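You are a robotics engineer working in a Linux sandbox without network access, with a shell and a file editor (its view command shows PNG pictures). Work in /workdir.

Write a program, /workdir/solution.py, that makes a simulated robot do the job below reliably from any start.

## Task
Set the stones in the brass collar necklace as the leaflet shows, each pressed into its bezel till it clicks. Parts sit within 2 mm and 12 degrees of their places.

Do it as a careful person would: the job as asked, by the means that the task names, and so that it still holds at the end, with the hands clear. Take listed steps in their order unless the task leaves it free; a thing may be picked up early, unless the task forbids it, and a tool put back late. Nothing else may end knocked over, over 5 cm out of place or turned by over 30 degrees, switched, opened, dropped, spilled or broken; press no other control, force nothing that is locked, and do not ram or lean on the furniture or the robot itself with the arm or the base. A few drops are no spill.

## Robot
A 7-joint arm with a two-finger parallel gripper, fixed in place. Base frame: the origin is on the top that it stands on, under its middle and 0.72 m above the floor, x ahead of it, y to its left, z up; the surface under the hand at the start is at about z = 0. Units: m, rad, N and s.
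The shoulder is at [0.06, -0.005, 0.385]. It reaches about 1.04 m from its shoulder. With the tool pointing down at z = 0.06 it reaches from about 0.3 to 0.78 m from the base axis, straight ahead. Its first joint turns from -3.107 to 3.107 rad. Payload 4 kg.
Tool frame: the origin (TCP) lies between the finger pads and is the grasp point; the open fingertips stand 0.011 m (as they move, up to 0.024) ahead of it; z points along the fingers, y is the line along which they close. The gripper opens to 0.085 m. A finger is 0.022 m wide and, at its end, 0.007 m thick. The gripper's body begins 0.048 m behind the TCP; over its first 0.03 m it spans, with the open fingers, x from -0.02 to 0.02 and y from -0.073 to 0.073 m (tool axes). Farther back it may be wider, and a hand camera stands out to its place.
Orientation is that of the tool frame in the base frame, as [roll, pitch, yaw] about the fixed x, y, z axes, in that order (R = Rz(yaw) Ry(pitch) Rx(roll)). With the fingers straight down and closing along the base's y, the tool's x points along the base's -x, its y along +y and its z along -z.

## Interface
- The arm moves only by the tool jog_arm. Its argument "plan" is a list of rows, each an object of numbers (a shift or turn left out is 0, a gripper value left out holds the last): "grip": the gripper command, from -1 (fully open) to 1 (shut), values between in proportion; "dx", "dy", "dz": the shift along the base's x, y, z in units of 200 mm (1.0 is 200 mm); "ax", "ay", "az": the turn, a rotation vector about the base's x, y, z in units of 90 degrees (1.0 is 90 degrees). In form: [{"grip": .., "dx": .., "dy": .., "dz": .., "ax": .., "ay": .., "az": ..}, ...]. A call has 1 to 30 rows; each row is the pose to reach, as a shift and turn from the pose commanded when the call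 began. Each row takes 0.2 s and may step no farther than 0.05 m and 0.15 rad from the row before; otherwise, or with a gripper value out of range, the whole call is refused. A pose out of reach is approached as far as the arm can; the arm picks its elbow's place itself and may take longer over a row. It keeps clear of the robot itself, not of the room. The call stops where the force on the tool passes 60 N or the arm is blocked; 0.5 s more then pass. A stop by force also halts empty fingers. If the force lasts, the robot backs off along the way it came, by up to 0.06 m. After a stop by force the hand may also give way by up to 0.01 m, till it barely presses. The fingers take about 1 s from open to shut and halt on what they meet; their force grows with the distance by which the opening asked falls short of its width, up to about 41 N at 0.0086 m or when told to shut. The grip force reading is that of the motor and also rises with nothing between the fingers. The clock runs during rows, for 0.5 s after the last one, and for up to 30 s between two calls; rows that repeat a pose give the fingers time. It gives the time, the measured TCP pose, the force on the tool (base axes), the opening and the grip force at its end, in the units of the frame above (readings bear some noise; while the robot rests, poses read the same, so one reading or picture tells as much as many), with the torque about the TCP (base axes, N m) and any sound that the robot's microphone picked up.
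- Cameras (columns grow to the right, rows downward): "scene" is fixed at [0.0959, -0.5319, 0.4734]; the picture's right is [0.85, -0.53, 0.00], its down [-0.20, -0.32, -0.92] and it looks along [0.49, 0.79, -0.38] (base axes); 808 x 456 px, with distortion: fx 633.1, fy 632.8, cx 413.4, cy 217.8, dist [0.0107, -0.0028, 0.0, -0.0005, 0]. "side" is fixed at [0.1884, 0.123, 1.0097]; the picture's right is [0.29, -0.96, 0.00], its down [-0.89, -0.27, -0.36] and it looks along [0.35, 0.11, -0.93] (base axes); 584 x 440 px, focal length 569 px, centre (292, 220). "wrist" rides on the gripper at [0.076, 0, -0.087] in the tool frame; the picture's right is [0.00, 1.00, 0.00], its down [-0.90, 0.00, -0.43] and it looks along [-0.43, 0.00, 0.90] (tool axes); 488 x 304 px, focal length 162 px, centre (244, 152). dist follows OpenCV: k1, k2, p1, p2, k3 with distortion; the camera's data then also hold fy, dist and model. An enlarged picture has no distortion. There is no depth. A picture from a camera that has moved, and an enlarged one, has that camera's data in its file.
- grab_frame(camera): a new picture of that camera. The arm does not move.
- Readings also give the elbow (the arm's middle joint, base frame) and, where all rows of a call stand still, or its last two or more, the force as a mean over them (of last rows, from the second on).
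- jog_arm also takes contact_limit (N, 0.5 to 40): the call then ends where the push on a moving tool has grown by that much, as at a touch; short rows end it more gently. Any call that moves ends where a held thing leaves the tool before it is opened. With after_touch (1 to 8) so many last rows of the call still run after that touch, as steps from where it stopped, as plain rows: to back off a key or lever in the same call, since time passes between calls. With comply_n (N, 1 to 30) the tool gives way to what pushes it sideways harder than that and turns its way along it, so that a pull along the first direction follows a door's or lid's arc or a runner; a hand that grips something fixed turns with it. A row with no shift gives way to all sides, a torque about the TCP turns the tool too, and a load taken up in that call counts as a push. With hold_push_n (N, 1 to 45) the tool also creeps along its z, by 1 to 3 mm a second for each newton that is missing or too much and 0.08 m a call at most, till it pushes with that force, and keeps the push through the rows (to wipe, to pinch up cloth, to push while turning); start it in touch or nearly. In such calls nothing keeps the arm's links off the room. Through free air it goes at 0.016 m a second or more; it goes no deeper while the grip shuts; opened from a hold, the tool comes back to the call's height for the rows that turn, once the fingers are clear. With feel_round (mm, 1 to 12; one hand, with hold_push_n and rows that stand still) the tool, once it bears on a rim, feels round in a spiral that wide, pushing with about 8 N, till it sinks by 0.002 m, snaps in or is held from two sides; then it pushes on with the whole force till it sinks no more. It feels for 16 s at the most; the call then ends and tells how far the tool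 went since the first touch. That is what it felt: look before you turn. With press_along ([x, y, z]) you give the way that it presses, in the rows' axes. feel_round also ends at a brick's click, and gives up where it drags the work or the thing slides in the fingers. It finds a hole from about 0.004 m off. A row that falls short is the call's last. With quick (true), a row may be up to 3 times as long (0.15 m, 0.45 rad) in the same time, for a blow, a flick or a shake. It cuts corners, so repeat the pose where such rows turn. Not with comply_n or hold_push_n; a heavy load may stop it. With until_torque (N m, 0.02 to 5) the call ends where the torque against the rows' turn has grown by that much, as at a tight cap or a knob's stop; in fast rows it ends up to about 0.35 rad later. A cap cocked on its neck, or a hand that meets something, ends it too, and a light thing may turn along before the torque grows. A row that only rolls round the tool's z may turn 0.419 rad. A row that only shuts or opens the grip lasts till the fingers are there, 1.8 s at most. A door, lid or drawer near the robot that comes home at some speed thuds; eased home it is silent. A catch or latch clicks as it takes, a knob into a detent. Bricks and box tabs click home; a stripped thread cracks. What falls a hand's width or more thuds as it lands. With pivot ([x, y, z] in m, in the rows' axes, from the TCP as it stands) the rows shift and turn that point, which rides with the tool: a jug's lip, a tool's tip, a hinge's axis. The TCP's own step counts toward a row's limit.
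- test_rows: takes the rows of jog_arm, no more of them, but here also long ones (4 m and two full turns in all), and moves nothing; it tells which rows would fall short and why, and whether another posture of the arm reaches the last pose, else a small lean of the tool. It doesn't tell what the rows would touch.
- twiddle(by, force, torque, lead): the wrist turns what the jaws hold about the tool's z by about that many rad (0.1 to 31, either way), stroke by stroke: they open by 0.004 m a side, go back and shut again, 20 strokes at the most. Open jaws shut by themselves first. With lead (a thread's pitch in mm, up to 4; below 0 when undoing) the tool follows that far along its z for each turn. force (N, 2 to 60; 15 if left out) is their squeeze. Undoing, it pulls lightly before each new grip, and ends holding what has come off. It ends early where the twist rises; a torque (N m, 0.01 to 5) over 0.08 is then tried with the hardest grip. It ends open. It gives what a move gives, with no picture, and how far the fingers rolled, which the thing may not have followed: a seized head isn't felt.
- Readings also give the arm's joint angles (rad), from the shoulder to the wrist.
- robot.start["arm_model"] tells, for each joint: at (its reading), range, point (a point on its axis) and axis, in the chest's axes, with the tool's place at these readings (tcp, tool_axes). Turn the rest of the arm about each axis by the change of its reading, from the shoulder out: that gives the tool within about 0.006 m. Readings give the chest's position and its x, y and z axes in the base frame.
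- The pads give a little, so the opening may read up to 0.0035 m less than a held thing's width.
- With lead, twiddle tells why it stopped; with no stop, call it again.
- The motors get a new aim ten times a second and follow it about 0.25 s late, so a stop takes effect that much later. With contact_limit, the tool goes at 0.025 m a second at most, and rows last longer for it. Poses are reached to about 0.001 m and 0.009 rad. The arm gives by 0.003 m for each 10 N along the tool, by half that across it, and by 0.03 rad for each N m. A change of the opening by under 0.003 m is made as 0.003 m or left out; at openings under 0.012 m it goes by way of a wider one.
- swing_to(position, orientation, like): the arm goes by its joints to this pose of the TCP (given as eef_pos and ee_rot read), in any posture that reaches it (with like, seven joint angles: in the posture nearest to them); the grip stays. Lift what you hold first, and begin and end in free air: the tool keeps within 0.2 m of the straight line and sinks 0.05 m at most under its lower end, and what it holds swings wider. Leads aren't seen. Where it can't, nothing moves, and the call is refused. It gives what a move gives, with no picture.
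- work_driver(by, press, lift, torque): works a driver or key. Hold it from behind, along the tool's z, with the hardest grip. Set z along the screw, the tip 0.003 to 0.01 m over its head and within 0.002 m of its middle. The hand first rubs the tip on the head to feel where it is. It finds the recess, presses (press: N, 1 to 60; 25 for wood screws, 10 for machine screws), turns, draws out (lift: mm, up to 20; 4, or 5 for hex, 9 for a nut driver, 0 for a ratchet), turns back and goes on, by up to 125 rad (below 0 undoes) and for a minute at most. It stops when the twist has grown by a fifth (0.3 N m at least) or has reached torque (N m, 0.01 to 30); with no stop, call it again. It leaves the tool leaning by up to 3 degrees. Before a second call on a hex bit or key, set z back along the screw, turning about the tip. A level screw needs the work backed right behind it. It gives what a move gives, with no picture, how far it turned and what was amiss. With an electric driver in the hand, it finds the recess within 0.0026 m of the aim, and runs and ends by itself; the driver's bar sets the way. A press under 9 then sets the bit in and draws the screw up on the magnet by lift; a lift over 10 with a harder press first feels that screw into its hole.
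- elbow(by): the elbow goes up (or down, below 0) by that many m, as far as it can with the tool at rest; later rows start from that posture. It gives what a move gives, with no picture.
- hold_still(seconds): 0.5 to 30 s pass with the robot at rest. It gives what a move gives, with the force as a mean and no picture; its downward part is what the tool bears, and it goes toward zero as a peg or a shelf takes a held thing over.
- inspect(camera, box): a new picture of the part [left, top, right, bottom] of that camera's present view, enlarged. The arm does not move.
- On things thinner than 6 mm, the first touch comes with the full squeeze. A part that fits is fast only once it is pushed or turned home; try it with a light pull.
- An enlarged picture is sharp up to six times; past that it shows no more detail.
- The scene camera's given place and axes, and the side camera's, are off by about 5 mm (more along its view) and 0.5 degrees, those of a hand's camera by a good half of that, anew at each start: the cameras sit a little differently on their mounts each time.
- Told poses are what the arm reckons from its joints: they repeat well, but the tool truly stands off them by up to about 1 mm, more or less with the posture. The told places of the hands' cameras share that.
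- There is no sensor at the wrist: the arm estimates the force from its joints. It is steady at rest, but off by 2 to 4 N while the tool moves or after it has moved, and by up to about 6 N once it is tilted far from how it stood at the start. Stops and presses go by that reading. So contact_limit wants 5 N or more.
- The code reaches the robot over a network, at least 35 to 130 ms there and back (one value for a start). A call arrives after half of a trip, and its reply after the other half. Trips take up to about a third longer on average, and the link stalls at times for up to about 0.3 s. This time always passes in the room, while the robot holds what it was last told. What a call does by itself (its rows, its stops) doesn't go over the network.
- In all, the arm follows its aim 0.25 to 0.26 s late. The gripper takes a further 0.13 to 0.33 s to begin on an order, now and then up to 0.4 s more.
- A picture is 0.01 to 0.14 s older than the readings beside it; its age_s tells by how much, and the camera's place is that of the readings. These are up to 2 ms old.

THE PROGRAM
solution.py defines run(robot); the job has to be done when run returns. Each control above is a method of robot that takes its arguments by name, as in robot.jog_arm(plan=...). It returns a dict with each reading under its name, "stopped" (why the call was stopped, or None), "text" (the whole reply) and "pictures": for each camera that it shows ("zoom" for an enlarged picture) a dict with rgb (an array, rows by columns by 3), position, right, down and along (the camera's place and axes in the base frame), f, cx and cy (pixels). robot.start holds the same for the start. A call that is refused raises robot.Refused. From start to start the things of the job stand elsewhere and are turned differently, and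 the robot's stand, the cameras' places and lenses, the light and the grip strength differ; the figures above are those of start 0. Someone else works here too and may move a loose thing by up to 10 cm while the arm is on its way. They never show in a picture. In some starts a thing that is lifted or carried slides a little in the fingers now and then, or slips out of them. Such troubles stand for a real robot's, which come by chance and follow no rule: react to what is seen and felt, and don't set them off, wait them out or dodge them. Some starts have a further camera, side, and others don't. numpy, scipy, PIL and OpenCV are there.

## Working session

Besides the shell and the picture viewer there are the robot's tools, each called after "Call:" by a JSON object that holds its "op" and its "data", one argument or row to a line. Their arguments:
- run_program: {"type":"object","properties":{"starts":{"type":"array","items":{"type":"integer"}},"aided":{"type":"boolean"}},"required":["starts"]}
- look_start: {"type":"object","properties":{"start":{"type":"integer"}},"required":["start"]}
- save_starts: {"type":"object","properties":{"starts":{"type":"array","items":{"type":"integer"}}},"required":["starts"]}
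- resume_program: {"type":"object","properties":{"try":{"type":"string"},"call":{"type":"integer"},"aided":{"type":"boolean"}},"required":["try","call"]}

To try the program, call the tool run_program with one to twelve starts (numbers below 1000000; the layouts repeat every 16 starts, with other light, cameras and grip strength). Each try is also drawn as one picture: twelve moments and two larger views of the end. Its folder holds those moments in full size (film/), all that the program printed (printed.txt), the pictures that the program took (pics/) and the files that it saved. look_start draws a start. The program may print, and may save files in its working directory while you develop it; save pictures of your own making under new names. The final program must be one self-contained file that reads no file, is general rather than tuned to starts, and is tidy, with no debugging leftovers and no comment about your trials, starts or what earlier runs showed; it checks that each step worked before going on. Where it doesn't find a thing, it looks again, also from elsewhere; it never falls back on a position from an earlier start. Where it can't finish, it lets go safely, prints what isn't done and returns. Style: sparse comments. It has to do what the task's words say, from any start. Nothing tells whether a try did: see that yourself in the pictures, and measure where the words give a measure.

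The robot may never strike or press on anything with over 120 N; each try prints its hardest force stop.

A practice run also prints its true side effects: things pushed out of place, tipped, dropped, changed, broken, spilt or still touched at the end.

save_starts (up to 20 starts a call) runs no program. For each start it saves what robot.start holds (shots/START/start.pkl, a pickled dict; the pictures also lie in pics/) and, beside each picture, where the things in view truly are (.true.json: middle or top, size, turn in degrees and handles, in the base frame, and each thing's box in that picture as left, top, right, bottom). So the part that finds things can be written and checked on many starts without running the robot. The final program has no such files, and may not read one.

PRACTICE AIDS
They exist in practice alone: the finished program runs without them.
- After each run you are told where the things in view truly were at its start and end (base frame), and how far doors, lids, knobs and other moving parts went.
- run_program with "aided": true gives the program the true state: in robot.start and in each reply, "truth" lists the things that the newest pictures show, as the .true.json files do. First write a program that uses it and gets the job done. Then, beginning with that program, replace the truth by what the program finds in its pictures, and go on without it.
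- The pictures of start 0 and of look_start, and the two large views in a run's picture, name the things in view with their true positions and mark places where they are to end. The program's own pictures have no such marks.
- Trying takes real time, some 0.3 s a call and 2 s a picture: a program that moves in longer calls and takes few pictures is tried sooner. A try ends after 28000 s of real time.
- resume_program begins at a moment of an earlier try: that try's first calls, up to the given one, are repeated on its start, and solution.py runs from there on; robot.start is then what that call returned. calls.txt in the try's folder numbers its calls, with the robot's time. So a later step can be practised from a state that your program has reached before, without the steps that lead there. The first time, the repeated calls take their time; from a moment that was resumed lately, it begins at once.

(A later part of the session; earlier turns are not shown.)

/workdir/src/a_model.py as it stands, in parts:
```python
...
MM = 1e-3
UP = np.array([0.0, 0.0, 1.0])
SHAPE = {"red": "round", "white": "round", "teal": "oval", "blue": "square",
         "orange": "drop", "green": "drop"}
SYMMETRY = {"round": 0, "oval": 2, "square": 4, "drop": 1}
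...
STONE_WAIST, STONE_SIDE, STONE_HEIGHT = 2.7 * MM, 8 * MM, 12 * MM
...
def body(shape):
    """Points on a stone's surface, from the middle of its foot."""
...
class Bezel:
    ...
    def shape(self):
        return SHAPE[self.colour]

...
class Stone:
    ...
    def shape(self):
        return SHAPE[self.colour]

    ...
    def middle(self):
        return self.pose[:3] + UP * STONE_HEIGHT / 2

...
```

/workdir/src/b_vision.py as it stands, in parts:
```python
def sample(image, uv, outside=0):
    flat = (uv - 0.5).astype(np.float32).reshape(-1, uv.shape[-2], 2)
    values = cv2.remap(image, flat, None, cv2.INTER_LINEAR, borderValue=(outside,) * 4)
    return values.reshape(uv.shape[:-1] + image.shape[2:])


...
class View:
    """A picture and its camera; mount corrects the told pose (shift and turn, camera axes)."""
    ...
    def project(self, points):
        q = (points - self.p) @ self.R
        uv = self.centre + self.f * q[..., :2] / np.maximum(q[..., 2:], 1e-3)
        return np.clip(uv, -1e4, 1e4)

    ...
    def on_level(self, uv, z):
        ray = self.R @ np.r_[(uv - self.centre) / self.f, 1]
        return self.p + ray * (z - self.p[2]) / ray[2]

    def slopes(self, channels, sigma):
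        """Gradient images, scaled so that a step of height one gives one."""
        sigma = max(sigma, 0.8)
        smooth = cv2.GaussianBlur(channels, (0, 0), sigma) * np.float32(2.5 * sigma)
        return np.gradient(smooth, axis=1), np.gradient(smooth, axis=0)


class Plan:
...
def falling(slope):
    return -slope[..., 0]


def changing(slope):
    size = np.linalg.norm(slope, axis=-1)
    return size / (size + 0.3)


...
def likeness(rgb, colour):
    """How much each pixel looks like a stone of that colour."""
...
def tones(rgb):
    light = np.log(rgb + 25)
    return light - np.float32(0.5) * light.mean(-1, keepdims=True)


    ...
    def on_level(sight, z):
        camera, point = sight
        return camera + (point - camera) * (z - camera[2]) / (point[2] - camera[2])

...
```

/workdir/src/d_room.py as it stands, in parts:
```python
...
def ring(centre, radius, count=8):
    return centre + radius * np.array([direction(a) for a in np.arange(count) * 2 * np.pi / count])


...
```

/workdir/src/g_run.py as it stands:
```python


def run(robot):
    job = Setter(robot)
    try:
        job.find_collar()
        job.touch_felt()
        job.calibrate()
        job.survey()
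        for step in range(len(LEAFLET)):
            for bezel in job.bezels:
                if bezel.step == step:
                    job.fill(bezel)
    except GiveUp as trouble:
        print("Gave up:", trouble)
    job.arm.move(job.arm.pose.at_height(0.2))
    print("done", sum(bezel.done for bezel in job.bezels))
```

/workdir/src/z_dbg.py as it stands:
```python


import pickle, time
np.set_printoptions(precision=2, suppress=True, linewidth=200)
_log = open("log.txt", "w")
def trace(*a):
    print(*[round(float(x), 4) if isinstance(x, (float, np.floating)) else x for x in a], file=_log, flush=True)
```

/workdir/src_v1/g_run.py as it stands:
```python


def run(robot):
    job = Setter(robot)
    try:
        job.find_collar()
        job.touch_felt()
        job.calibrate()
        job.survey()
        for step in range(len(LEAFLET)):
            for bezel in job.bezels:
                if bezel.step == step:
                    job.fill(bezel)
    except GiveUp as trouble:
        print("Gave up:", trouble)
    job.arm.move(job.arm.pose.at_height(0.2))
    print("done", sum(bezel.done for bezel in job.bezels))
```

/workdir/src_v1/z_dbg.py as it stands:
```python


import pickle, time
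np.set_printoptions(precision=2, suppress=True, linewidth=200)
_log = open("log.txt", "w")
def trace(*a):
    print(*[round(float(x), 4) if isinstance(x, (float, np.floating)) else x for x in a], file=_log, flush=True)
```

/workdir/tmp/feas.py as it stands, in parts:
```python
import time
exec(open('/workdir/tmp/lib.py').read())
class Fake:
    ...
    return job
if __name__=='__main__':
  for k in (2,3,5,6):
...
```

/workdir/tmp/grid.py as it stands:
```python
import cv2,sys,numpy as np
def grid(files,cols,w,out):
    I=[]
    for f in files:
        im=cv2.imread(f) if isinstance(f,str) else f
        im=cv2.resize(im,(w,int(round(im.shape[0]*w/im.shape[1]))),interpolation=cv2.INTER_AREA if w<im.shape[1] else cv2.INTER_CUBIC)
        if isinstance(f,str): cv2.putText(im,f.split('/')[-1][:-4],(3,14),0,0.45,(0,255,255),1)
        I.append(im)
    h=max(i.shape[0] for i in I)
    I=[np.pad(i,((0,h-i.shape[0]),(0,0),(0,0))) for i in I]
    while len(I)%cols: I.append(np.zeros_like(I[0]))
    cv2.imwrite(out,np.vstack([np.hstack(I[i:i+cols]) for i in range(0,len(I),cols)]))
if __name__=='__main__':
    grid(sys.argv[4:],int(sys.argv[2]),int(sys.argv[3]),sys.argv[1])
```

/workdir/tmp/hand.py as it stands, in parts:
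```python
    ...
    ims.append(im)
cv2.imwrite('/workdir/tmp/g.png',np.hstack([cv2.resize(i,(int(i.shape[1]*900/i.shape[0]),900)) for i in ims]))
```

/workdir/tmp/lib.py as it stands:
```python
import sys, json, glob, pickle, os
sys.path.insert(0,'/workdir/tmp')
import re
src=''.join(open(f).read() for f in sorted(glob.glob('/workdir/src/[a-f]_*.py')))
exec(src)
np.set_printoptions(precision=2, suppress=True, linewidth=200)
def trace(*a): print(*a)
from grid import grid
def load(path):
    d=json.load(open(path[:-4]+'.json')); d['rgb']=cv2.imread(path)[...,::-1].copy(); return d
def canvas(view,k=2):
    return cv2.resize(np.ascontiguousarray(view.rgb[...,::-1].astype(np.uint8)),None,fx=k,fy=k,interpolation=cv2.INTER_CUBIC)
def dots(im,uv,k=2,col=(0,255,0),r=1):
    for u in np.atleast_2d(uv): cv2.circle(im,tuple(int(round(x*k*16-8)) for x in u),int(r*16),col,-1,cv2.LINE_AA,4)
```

Call:
{"op": "run_program", "data": {
  "starts": [4],
  "aided": true
}}

```text
start 4: the program ran to its end; ended at 445 s after 298 calls; force stops 0; side effects: none; picture: runs/021_start4/film.png
truly, at the start (base frame, m): red round stone middle [0.581, 0.309, 0.034], turned -135.0 degrees; white round stone middle [0.418, 0.061, 0.034], turned -135.0 degrees; red round stone middle [0.337, 0.065, 0.034], turned -135.0 degrees; white round stone middle [0.704, 0.263, 0.034], turned -135.0 degrees; red round stone middle [0.662, 0.305, 0.034], turned -135.0 degrees; white round stone middle [0.658, 0.387, 0.034], turned -135.0 degrees; red round stone middle [0.421, -0.02, 0.034], turned -135.0 degrees; teal oval stone middle [0.298, 0.026, 0.034], turned -135.0 degrees; blue square stone middle [0.379, 0.023, 0.034], turned -135.0 degrees; teal oval stone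 middle [0.619, 0.348, 0.034], turned -135.0 degrees; blue square stone middle [0.743, 0.302, 0.034], turned -135.0 degrees; teal oval stone middle [0.701, 0.344, 0.034], turned -135.0 degrees; orange drop stone middle [0.375, 0.104, 0.034], turned -135.0 degrees; green drop stone middle [0.623, 0.266, 0.034], turned -135.0 degrees; orange drop stone middle [0.34, -0.016, 0.034], turned -135.0 degrees; brass collar middle [0.551, 0.133, 0.027], turned -135.0 degrees
truly, at the end (base frame, m): red round stone middle [0.581, 0.309, 0.034], turned -135.0 degrees; white round stone middle [0.499, -0.008, 0.031], turned -118.0 degrees; red round stone middle [0.337, 0.065, 0.034], turned -135.0 degrees; white round stone middle [0.704, 0.263, 0.034], turned -135.0 degrees; red round stone middle [0.662, 0.305, 0.034], turned -135.0 degrees; white round stone middle [0.658, 0.387, 0.034], turned -135.0 degrees; red round stone middle [0.697, 0.193, 0.031], turned -78.0 degrees; teal oval stone middle [0.578, 0.113, 0.033], turned -44.0 degrees; blue square stone middle [0.577, 0.074, 0.032], turned -31.0 degrees; teal oval stone middle [0.62, 0.348, 0.034], turned -135.0 degrees; blue square stone middle [0.743, 0.302, 0.034], turned -135.0 degrees; teal oval stone middle [0.701, 0.344, 0.034], turned -135.0 degrees; orange drop stone middle [0.513, 0.221, 0.031], turned -135.0 degrees; green drop stone middle [0.623, 0.266, 0.034], turned -135.0 degrees; orange drop stone middle [0.34, -0.016, 0.034], turned -135.0 degrees; collar necklace project board middle [0.552, 0.132, 0.016], turned -135.0 degrees
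```

```bash
cd /workdir; grep -v "  view" runs/021_start4/log.txt | tail -n +15 | grep -vE "^  top|land|press|settle" | cut -c1-150 | sed 's/stopped in row.*//'
```

```text
TURN teal axis [0. 0. 1.] heading 44.4652 -0.6 0.97 poor 0.4519 allowed True
  route 6 0.0942
  slant [-0.1   0.09  0.05] z 3.8482 miss 0.135 yaw 1.0848 edges 1.0 con 0.7464
  grasp twist 22 pitch -0.6 0.97 opening 0.0339 direct False foot [-11.    0.   24.7]
  closed 24.2 of 23.9486 foot [-11.22  -0.    25.  ] F 25.2
  put down [-0.24  0.22 -1.09] [1.1, -0.1, -0.1] 
  released at 90.1836 TRUE {'centre': [0.578, 0.113, 0.033], 'yaw': -44.0, 'tilt': 90, 'foot_top_z': [0.022, 0.044]}
no option
TURN orange axis [0. 0. 1.] heading 405.0 -0.6 0.97 poor 0.4519 allowed True
  slant [ 0.3  -0.28  0.17] z 3.9673 miss 0.4028 yaw -0.8709 edges 0.9821 con 0.8553
  grasp twist 17 pitch -0.6 0.97 opening 0.0356 direct False foot [-11.    0.   24.7]
  closed 26.1 of 25.5599 foot [-11.45  -0.    24.8 ] F 25.8
  put down [ 0.36  0.04 -1.16] [-0.3, 0.0, 0.7] 
  released at 89.7825 TRUE {'centre': [0.593, 0.086, 0.03], 'yaw': -147.0, 'tilt': 0, 'foot_top_z': [0.024, 0.036]}
  route 6 0.0877
no option
  slant [0.09 0.05 0.18] z 0.1824 miss 0.0965 yaw 0.3361 edges 1.0 con 0.8788
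  grasp twist -66 pitch 0.0 0.0 opening 0.028 direct True foot [ 0.   0.  28.2]
  closed 17.9 of 17.9687 foot [ 0.27  0.   28.11] F 25.6
  held [-0.18  0.01  0.  ] 0.4 edges 0.9643
  collar shift [-0.08  0.22  0.  ]
  aim [-0.06 -0.04  0.5 ] miss 0.0839 held [ 0.2   0.06 -0.  ] 0.3 edges 0.9643
inserted True
TURN blue axis [0. 0. 1.] heading 314.6027 -0.6 0.97 poor 0.5399 allowed True
  slant [-0.06 -0.06  0.14] z 3.9375 miss 0.0865 yaw 0.4584 edges 1.0 con 0.5815
  grasp twist -32 pitch -0.6 0.97 opening 0.026 direct False foot [-11.    0.   24.7]
  closed 16.0 of 16.0 foot [-11.08  -0.    24.54] F 25.9
  put down [-0.13 -0.25 -0.31] [-1.7, 2.8, 0.8] 
  released at 89.7825 TRUE {'centre': [0.591, 0.07, 0.03], 'yaw': -102.0, 'tilt': 0, 'foot_top_z': [0.024, 0.036]}
  route 6 0.0881
TURN blue axis [-0.  0.  1.] heading 434.8974 -0.75 0.97 poor 14.3751 allowed True
  slant [ 0.09 -0.03 -0.25] z -0.2465 miss 0.1018 yaw 2.3147 edges 0.9464 con 0.4429
  grasp twist 49 pitch -0.75 0.97 opening 0.026 direct False foot [-4.88  0.   34.16]
  closed 16.0 of 16.0 foot [-5.2   0.   34.41] F 25.7
  put down [ 0.02  0.44 -1.44] [-0.4, -0.6, 1.8] 
  released at 98.5487 TRUE {'centre': [0.563, 0.066, 0.03], 'yaw': 31.0, 'tilt': 180, 'foot_top_z': [0.024, 0.036]}
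  route 6 0.0879
TURN blue axis [-0. -0. -1.] heading 390.093 -0.6754 0.8954 poor 2.4576 allowed True
  route 6 0.0879
  slant [ 0.31 -0.56 -1.61] z -1.6111 miss 0.6217 yaw -3.0252 edges 0.8393 con 0.4707
  grasp twist 16 pitch -0.6754 0.8954 opening 0.026 direct False foot [-7.86  0.   29.1 ]
  closed 16.0 of 16.0 foot [-7.52  0.   29.03] F 26.0
  put down [-0.5   0.02 -0.62] [-2.2, 0.8, 0.0] 
  released at 90.0801 TRUE {'centre': [0.577, 0.074, 0.032], 'yaw': 62.0, 'tilt': 90, 'foot_top_z': [0.024, 0.04]}
  route 6 0.0886
no option
TURN red axis [0. 0. 1.] heading 0.0 -0.6 0.97 poor 0.6838 allowed True
  slant [-0.    0.1  -0.11] z 3.6933 miss 0.0948 yaw 0.0 edges 1.0 con 0.7877
  grasp twist 2 pitch -0.6 0.97 opening 0.024 direct False foot [-11.    0.   24.7]
  closed 14.0 of 13.97 foot [-11.06   0.    24.77] F 25.7
  put down [ 0.52  0.5  -0.42] [-2.3, 1.0, 0.6] 
  released at 90.1265 TRUE {'centre': [0.697, 0.193, 0.031], 'yaw': -78.0, 'tilt': 90, 'foot_top_z': [0.022, 0.041]}
  route 6 0.0875
  route 6 0.1006
no option
TURN white axis [0. 0. 1.] heading 0.0 -0.6 0.97 poor 0.6838 allowed True
  slant [ 0.    0.13 -0.06] z 3.7367 miss 0.1316 yaw 0.0 edges 0.8571 con 0.1806
  grasp twist -6 pitch -0.6 0.97 opening 0.024 direct False foot [-11.    0.   24.7]
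  closed 14.0 of 13.97 foot [-10.75  -0.    23.76] F 26.3
  route 6 0.0787
  put down [ 0.06 -0.39  0.1 ] [-0.4, 0.1, 0.1] 
  released at 89.9544 TRUE {'centre': [0.499, -0.008, 0.031], 'yaw': -118.0, 'tilt': 90, 'foot_top_z': [0.022, 0.04]}
  route 6 0.0883
no option
```

```bash
cd /workdir; cat > tmp/lean.py <<'E'
exec(open('/workdir/tmp/lib.py').read())
DATA=[]
for r in sorted(glob.glob('/workdir/runs/*/views.pkl')): DATA+=pickle.load(open(r,'rb'))

def trace_outline(view, colour, middle, count=60):
    """The outline round a stone's middle: the smoothest loop along the strongest edges."""
    scale = view.scale(middle)
    radii = np.arange(3.5, 17, 0.15) * MM * scale
    spokes = ring(np.zeros(3), 1, count)[:, None, :2]
    uv = view.project(middle) + radii[:, None] * spokes
    def along(image, sigma):
        return sum(sample(slope, uv).reshape(uv.shape[:2] + (-1,)) * spokes[..., [k]] for k, slope in enumerate(view.slopes(image, sigma * scale)))
    gain = changing(along(tones(view.rgb), 0.2 * MM)) + 0.7 * np.clip(falling(along(likeness(view.rgb, colour), 0.4 * MM)), -1, 0.6)
    if colour != "white":
        gain += 0.03 * np.cumsum(sample(likeness(view.rgb, colour), uv) - 0.4, 1)
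    bend = 0.012 * np.subtract.outer(np.arange(len(radii)), np.arange(len(radii))) ** 2 / 2
    total, origins = np.zeros(len(radii)), []
    for row in np.tile(gain, (3, 1)):
        origins.append((total - bend).argmax(1))
        total = (total - bend).max(1) + row
    loop = [total.argmax()]
    for origin in origins[:0:-1]:
        loop.append(origin[loop[-1]])
    return uv[np.arange(count), loop[::-1][count:2 * count]]

if __name__=='__main__':
    ims=[]
    for colour,pics,mount,pose,axes,t,felt in DATA:
        row=[]
        for pic in pics:
            v=View(pic,mount); m=pose[:3]+UP*0.006
            uv=trace_outline(v,colour,m)
            k=200/(v.scale(m)*0.036); im=canvas(v,k); dots(im,uv,k,(0,0,255) if colour not in('red','orange') else (0,255,0),1)
            c=(v.project(m)*k).astype(int); im=cv2.copyMakeBorder(im,100,100,100,100,0)[c[1]:c[1]+200,c[0]:c[0]+200]
            cv2.putText(im,str(t['tilt']),(3,14),0,0.5,(0,255,255)); row.append(im)
        row+=[np.zeros_like(im)]*(4-len(row)); ims.append(np.hstack(row))
    if len(ims)%2: ims.append(np.zeros_like(ims[0]))
    cv2.imwrite('/workdir/tmp/g.png',np.vstack([np.hstack(ims[i:i+2]) for i in range(0,len(ims),2)]))
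E
python3 tmp/lean.py
```

```text
(no output)
```

View /workdir/tmp/g.png

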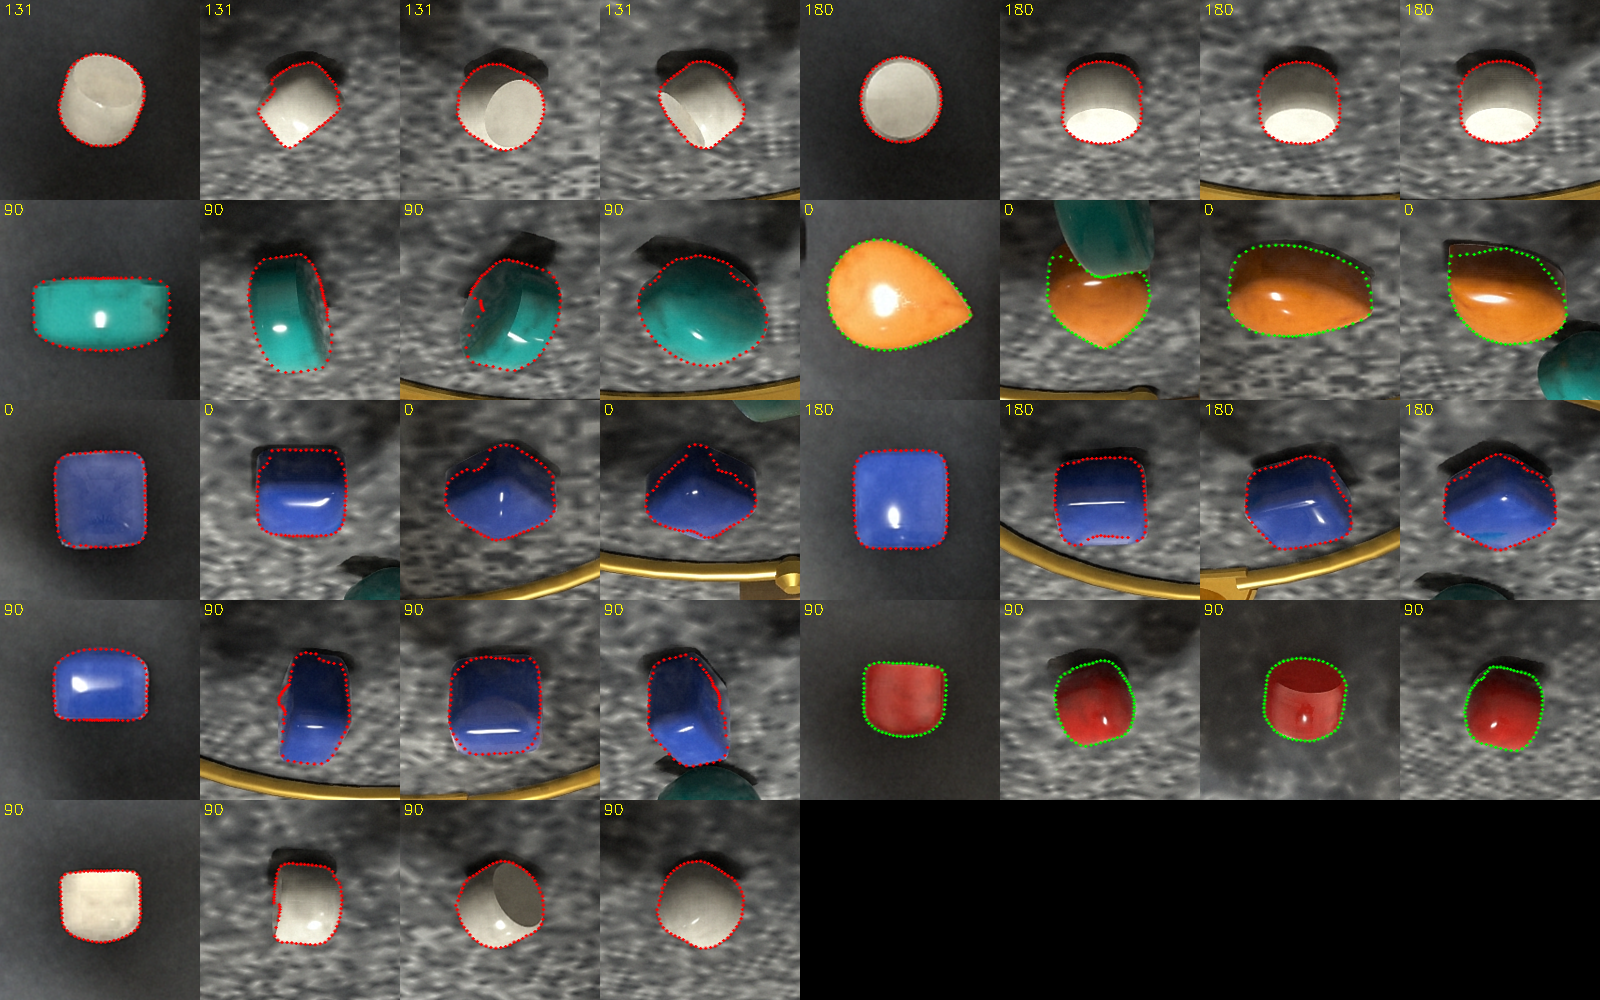

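```bash
cd /workdir; cat > tmp/lean2.py <<'E'
exec(open('/workdir/tmp/lean.py').read().split("if __name__")[0])
import time
def tangent_planes(view, uv, middle, count=36):
    """Planes through the camera that touch the outline: outward normals, and distances from the middle."""
    sides = ring(np.zeros(3), 1, count)[:, :2]
    reach = ((uv - view.centre) / view.f @ sides.T).max(0)
    normals = np.c_[sides, -reach] @ view.R.T
    normals /= np.linalg.norm(normals, axis=1)[:, None]
    return normals, normals @ (view.p - middle)

def fit_lean(views, colour, middle, ground, points=None):
    shape=SHAPE[colour]
    points = (body(shape) if points is None else points) - UP * STONE_HEIGHT / 2
    planes = [tangent_planes(view, trace_outline(view, colour, middle), middle) for view in views]
    normals, reach = (np.concatenate(part) for part in zip(*planes))
    normals, reach = np.vstack([normals, -UP]), np.r_[reach, middle[2] - ground]
    weight = np.r_[np.ones(len(reach) - 1), 10]
    def misfit(turns):
        gaps = reach - (normals.astype(np.float32) @ (turns.as_matrix() @ points.T).astype(np.float32)).max(-1)
        trust = weight + 0 * gaps
        for _ in range(5):
            weighted = normals.T * trust[:, None]
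            shifts = np.linalg.solve(weighted @ normals, weighted @ gaps[..., None])[..., 0]
            errors = (gaps - shifts @ normals.T) / (0.35 * MM)
            trust = weight / (1 + errors ** 2)
        return np.log1p(errors ** 2) @ weight / weight.sum(), shifts
    spins = np.arange(0, 360 / SYMMETRY[shape], 30) if SYMMETRY[shape] else [0]
    results = []
    for tilt in range(0, 181, 30):
        turns = Rotation.from_euler("ZYZ", [(a, tilt, s) for a in range(0, 360, 30) for s in spins], degrees=True)
        best = turns[misfit(turns)[0].argmin()]
        for step in (0.2, 0.15, 0.1, 0.05, 0.025):
            turns = Rotation.from_rotvec(np.array(list(product((-1, 0, 1), repeat=3))) * step) * best
            costs, shifts = misfit(turns)
            best = turns[costs.argmin()]
        results.append((costs.min(), best.as_matrix(), middle + shifts[costs.argmin()]))
    return results
if __name__=='__main__':
  for colour,pics,mount,pose,axes,t,felt in DATA:
    t0=time.time()
    views=[View(p,mount) for p in pics]
    res=fit_lean(views,colour,pose[:3]+UP*0.006,felt-0.0005)
    c,R,m=min(res,key=lambda r:r[0])
    print(colour,'true',t['tilt'],'fit',round(np.degrees(np.arccos(R[2,2]))),'z',round((m[2]-felt)*1e3,1),[(round(np.degrees(np.arccos(np.clip(R[2,2],-1,1)))),round(c,2)) for c,R,m in res],round(time.time()-t0,1))
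E
python3 tmp/lean2.py | sed 's/np.float64//g'
```

```text
white true 131 fit 130 z 6.4 [(31, (0.72)), (45, (0.65)), (44, (0.65)), (110, (0.73)), (130, (0.43)), (130, (0.44)), (158, (0.78))] 0.2
white true 180 fit 179 z 5.4 [(7, (0.51)), (7, (0.51)), (65, (0.72)), (88, (0.68)), (111, (0.72)), (179, (0.28)), (179, (0.28))] 0.2
teal true 90 fit 88 z 8.8 [(35, (1.49)), (71, (1.14)), (88, (0.69)), (88, (0.69)), (94, (0.85)), (109, (1.18)), (145, (1.48))] 0.3
orange true 0 fit 1 z 5.7 [(1, (0.9)), (1, (0.9)), (42, (1.54)), (126, (1.7)), (133, (1.5)), (179, (1.13)), (180, (1.13))] 0.4/workdir/tmp/lean2.py:44: RuntimeWarning: invalid value encountered in arccos
  print(colour,'true',t['tilt'],'fit',round(np.degrees(np.arccos(R[2,2]))),'z',round((m[2]-felt)*1e3,1),[(round(np.degrees(np.arccos(np.clip(R[2,2],-1,1)))),round(c,2)) for c,R,m in res],round(time.time()-t0,1))
Traceback (most recent call last):
  File "/workdir/tmp/lean2.py", line 44, in <module>
    print(colour,'true',t['tilt'],'fit',round(np.degrees(np.arccos(R[2,2]))),'z',round((m[2]-felt)*1e3,1),[(round(np.degrees(np.arccos(np.clip(R[2,2],-1,1)))),round(c,2)) for c,R,m in res],round(time.time()-t0,1))
                                        ~~~~~^^^^^^^^^^^^^^^^^^^^^^^^^^^^^^^
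ValueError: cannot convert float NaN to integer
```

```bash
cd /workdir; sed -i "s/round(np.degrees(np.arccos(R\[2,2\]))),'z'/round(np.degrees(np.arccos(np.clip(R[2,2],-1,1)))),'z'/" tmp/lean2.py; python3 tmp/lean2.py | sed 's/np.float64//g'
cat > tmp/prof.py <<'E'
exec(open('/workdir/tmp/lean2.py').read().split("if __name__")[0])
# profile from top views of stones on their side
import matplotlib; matplotlib.use('Agg'); import matplotlib.pyplot as plt
fig,ax=plt.subplots(1,4,figsize=(20,5)); k=0
for colour,pics,mount,pose,axes,t,felt in DATA:
    if t['tilt']!=90: continue
    views=[View(p,mount) for p in pics]
    c,R,m=min(fit_lean(views,colour,pose[:3]+UP*0.006,felt-0.0005),key=lambda r:r[0])
    uv=trace_outline(views[0],colour,m,120)
    P=np.array([views[0].on_level(u,m[2]) for u in uv])-m
    a=R[:,2]*[1,1,0]; a/=np.linalg.norm(a); s=np.cross(UP,a)
    ax[k].plot(P@s*1e3,P@a*1e3+6,'.'); B=(body(SHAPE[colour])-UP*.006)@R.T; ax[k].plot(B@s*1e3,B@a*1e3+6,'r,'); ax[k].set_aspect(1); ax[k].grid(); ax[k].set_title(colour); k+=1
plt.tight_layout(); plt.savefig('/workdir/tmp/g.png')
E
python3 tmp/prof.py
```

```text
white true 131 fit 130 z 6.4 [(31, (0.72)), (45, (0.65)), (44, (0.65)), (110, (0.73)), (130, (0.43)), (130, (0.44)), (158, (0.78))] 0.2
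white true 180 fit 179 z 5.4 [(7, (0.51)), (7, (0.51)), (65, (0.72)), (88, (0.68)), (111, (0.72)), (179, (0.28)), (179, (0.28))] 0.2
teal true 90 fit 88 z 8.8 [(35, (1.49)), (71, (1.14)), (88, (0.69)), (88, (0.69)), (94, (0.85)), (109, (1.18)), (145, (1.48))] 0.3
orange true 0 fit 1 z 5.7 [(1, (0.9)), (1, (0.9)), (42, (1.54)), (126, (1.7)), (133, (1.5)), (179, (1.13)), (180, (1.13))] 0.4
blue true 0 fit 0 z 5.5 [(0, (0.83)), (1, (0.83)), (56, (1.4)), (77, (1.72)), (124, (1.35)), (176, (1.09)), (174, (1.09))] 0.3
blue true 180 fit 173 z 5.5 [(14, (0.78)), (13, (0.78)), (53, (1.21)), (83, (1.58)), (128, (1.16)), (173, (0.54)), (173, (0.55))] 0.2
blue true 90 fit 91 z 7.6 [(32, (2.11)), (65, (1.51)), (91, (1.02)), (91, (1.02)), (89, (1.14)), (118, (1.63)), (171, (2.06))] 0.3
red true 90 fit 93 z 6.8 [(25, (0.83)), (33, (0.83)), (60, (0.82)), (93, (0.45)), (123, (0.76)), (168, (0.78)), (168, (0.79))] 0.2
white true 90 fit 87 z 6.9 [(27, (0.71)), (27, (0.71)), (53, (0.79)), (87, (0.35)), (109, (0.74)), (166, (0.76)), (165, (0.76))] 0.2Traceback (most recent call last):
  File "/workdir/tmp/prof.py", line 1, in <module>
    exec(open('/workdir/tmp/lean2.py').read().split("if __name__")[0])
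    ~~~~^^^^^^^^^^^^^^^^^^^^^^^^^^^^^^^^^^^^^^^^^^^^^^^^^^^^^^^^^^^^^^
  File "<string>", line 1
    exec(open('/workdir/tmp/lean.py').read().split("
                                                   ^
SyntaxError: unterminated string literal (detected at line 1)
```

View /workdir/tmp/g.png

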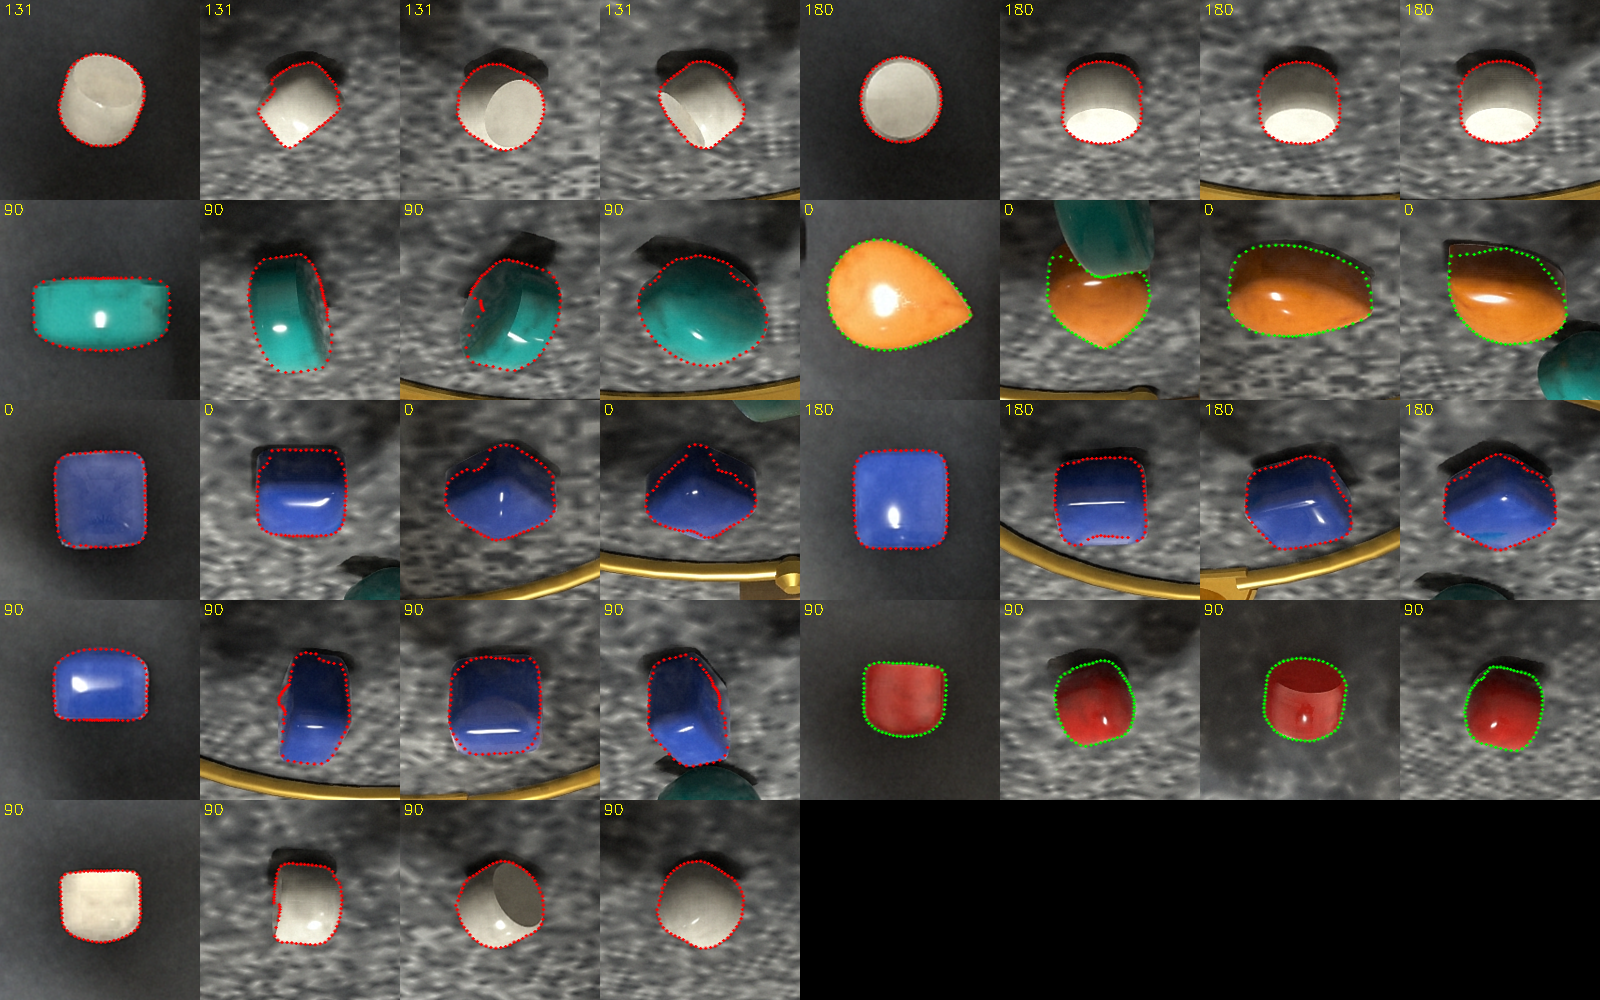

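```bash
cd /workdir; ls; ls src tmp runs; cat build.sh; wc -l src/*.py
```

```text
__pycache__
build.sh
dev0.py
pics
runs
shots
solution.py
src
src_v1
start0
tmp
runs:
002_start10
003_start9
004_start4
005_start4
006_start4
007_start4
008_start4
009_start4
010_start2
010_start8
011_start2
012_start2
013_start4
014_start4
015_start4
016_start1
016_start2
016_start3
016_start5
016_start6
016_start8
017_start3
018_start5
019_start4
020_start4
021_start4

src:
a_model.py
b_vision.py
c_arm.py
d_room.py
e_job.py
f_set.py
g_run.py
x1.py
x2.py
x3.py
x4.py
x5.py
z_dbg.py

tmp:
a.png
b.png
c.png
digest.py
e1.py
e2.py
e3.py
e4.py
e5.py
ed.py
feas.py
g.png
g1.png
grid.py
hand.py
l.txt
lean.py
lean2.py
lib.py
m_scene.png
m_side.png
m_wrist.png
model.py
model2.py
model3.py
mont.py
pics.py
plate.py
prof.py
t.py
t1.py
t2.py
t3.py
t4.py
t5.py
t6.py
tr.py
#!/bin/bash
cd /workdir; cat src/[a-f]_*.py src/z_dbg.py ${1:-src/g_run.py} > solution.py
  172 src/a_model.py
  279 src/b_vision.py
  198 src/c_arm.py
  135 src/d_room.py
  278 src/e_job.py
  372 src/f_set.py
   17 src/g_run.py
   23 src/x1.py
   30 src/x2.py
   12 src/x3.py
   34 src/x4.py
   71 src/x5.py
    7 src/z_dbg.py
 1628 total
```

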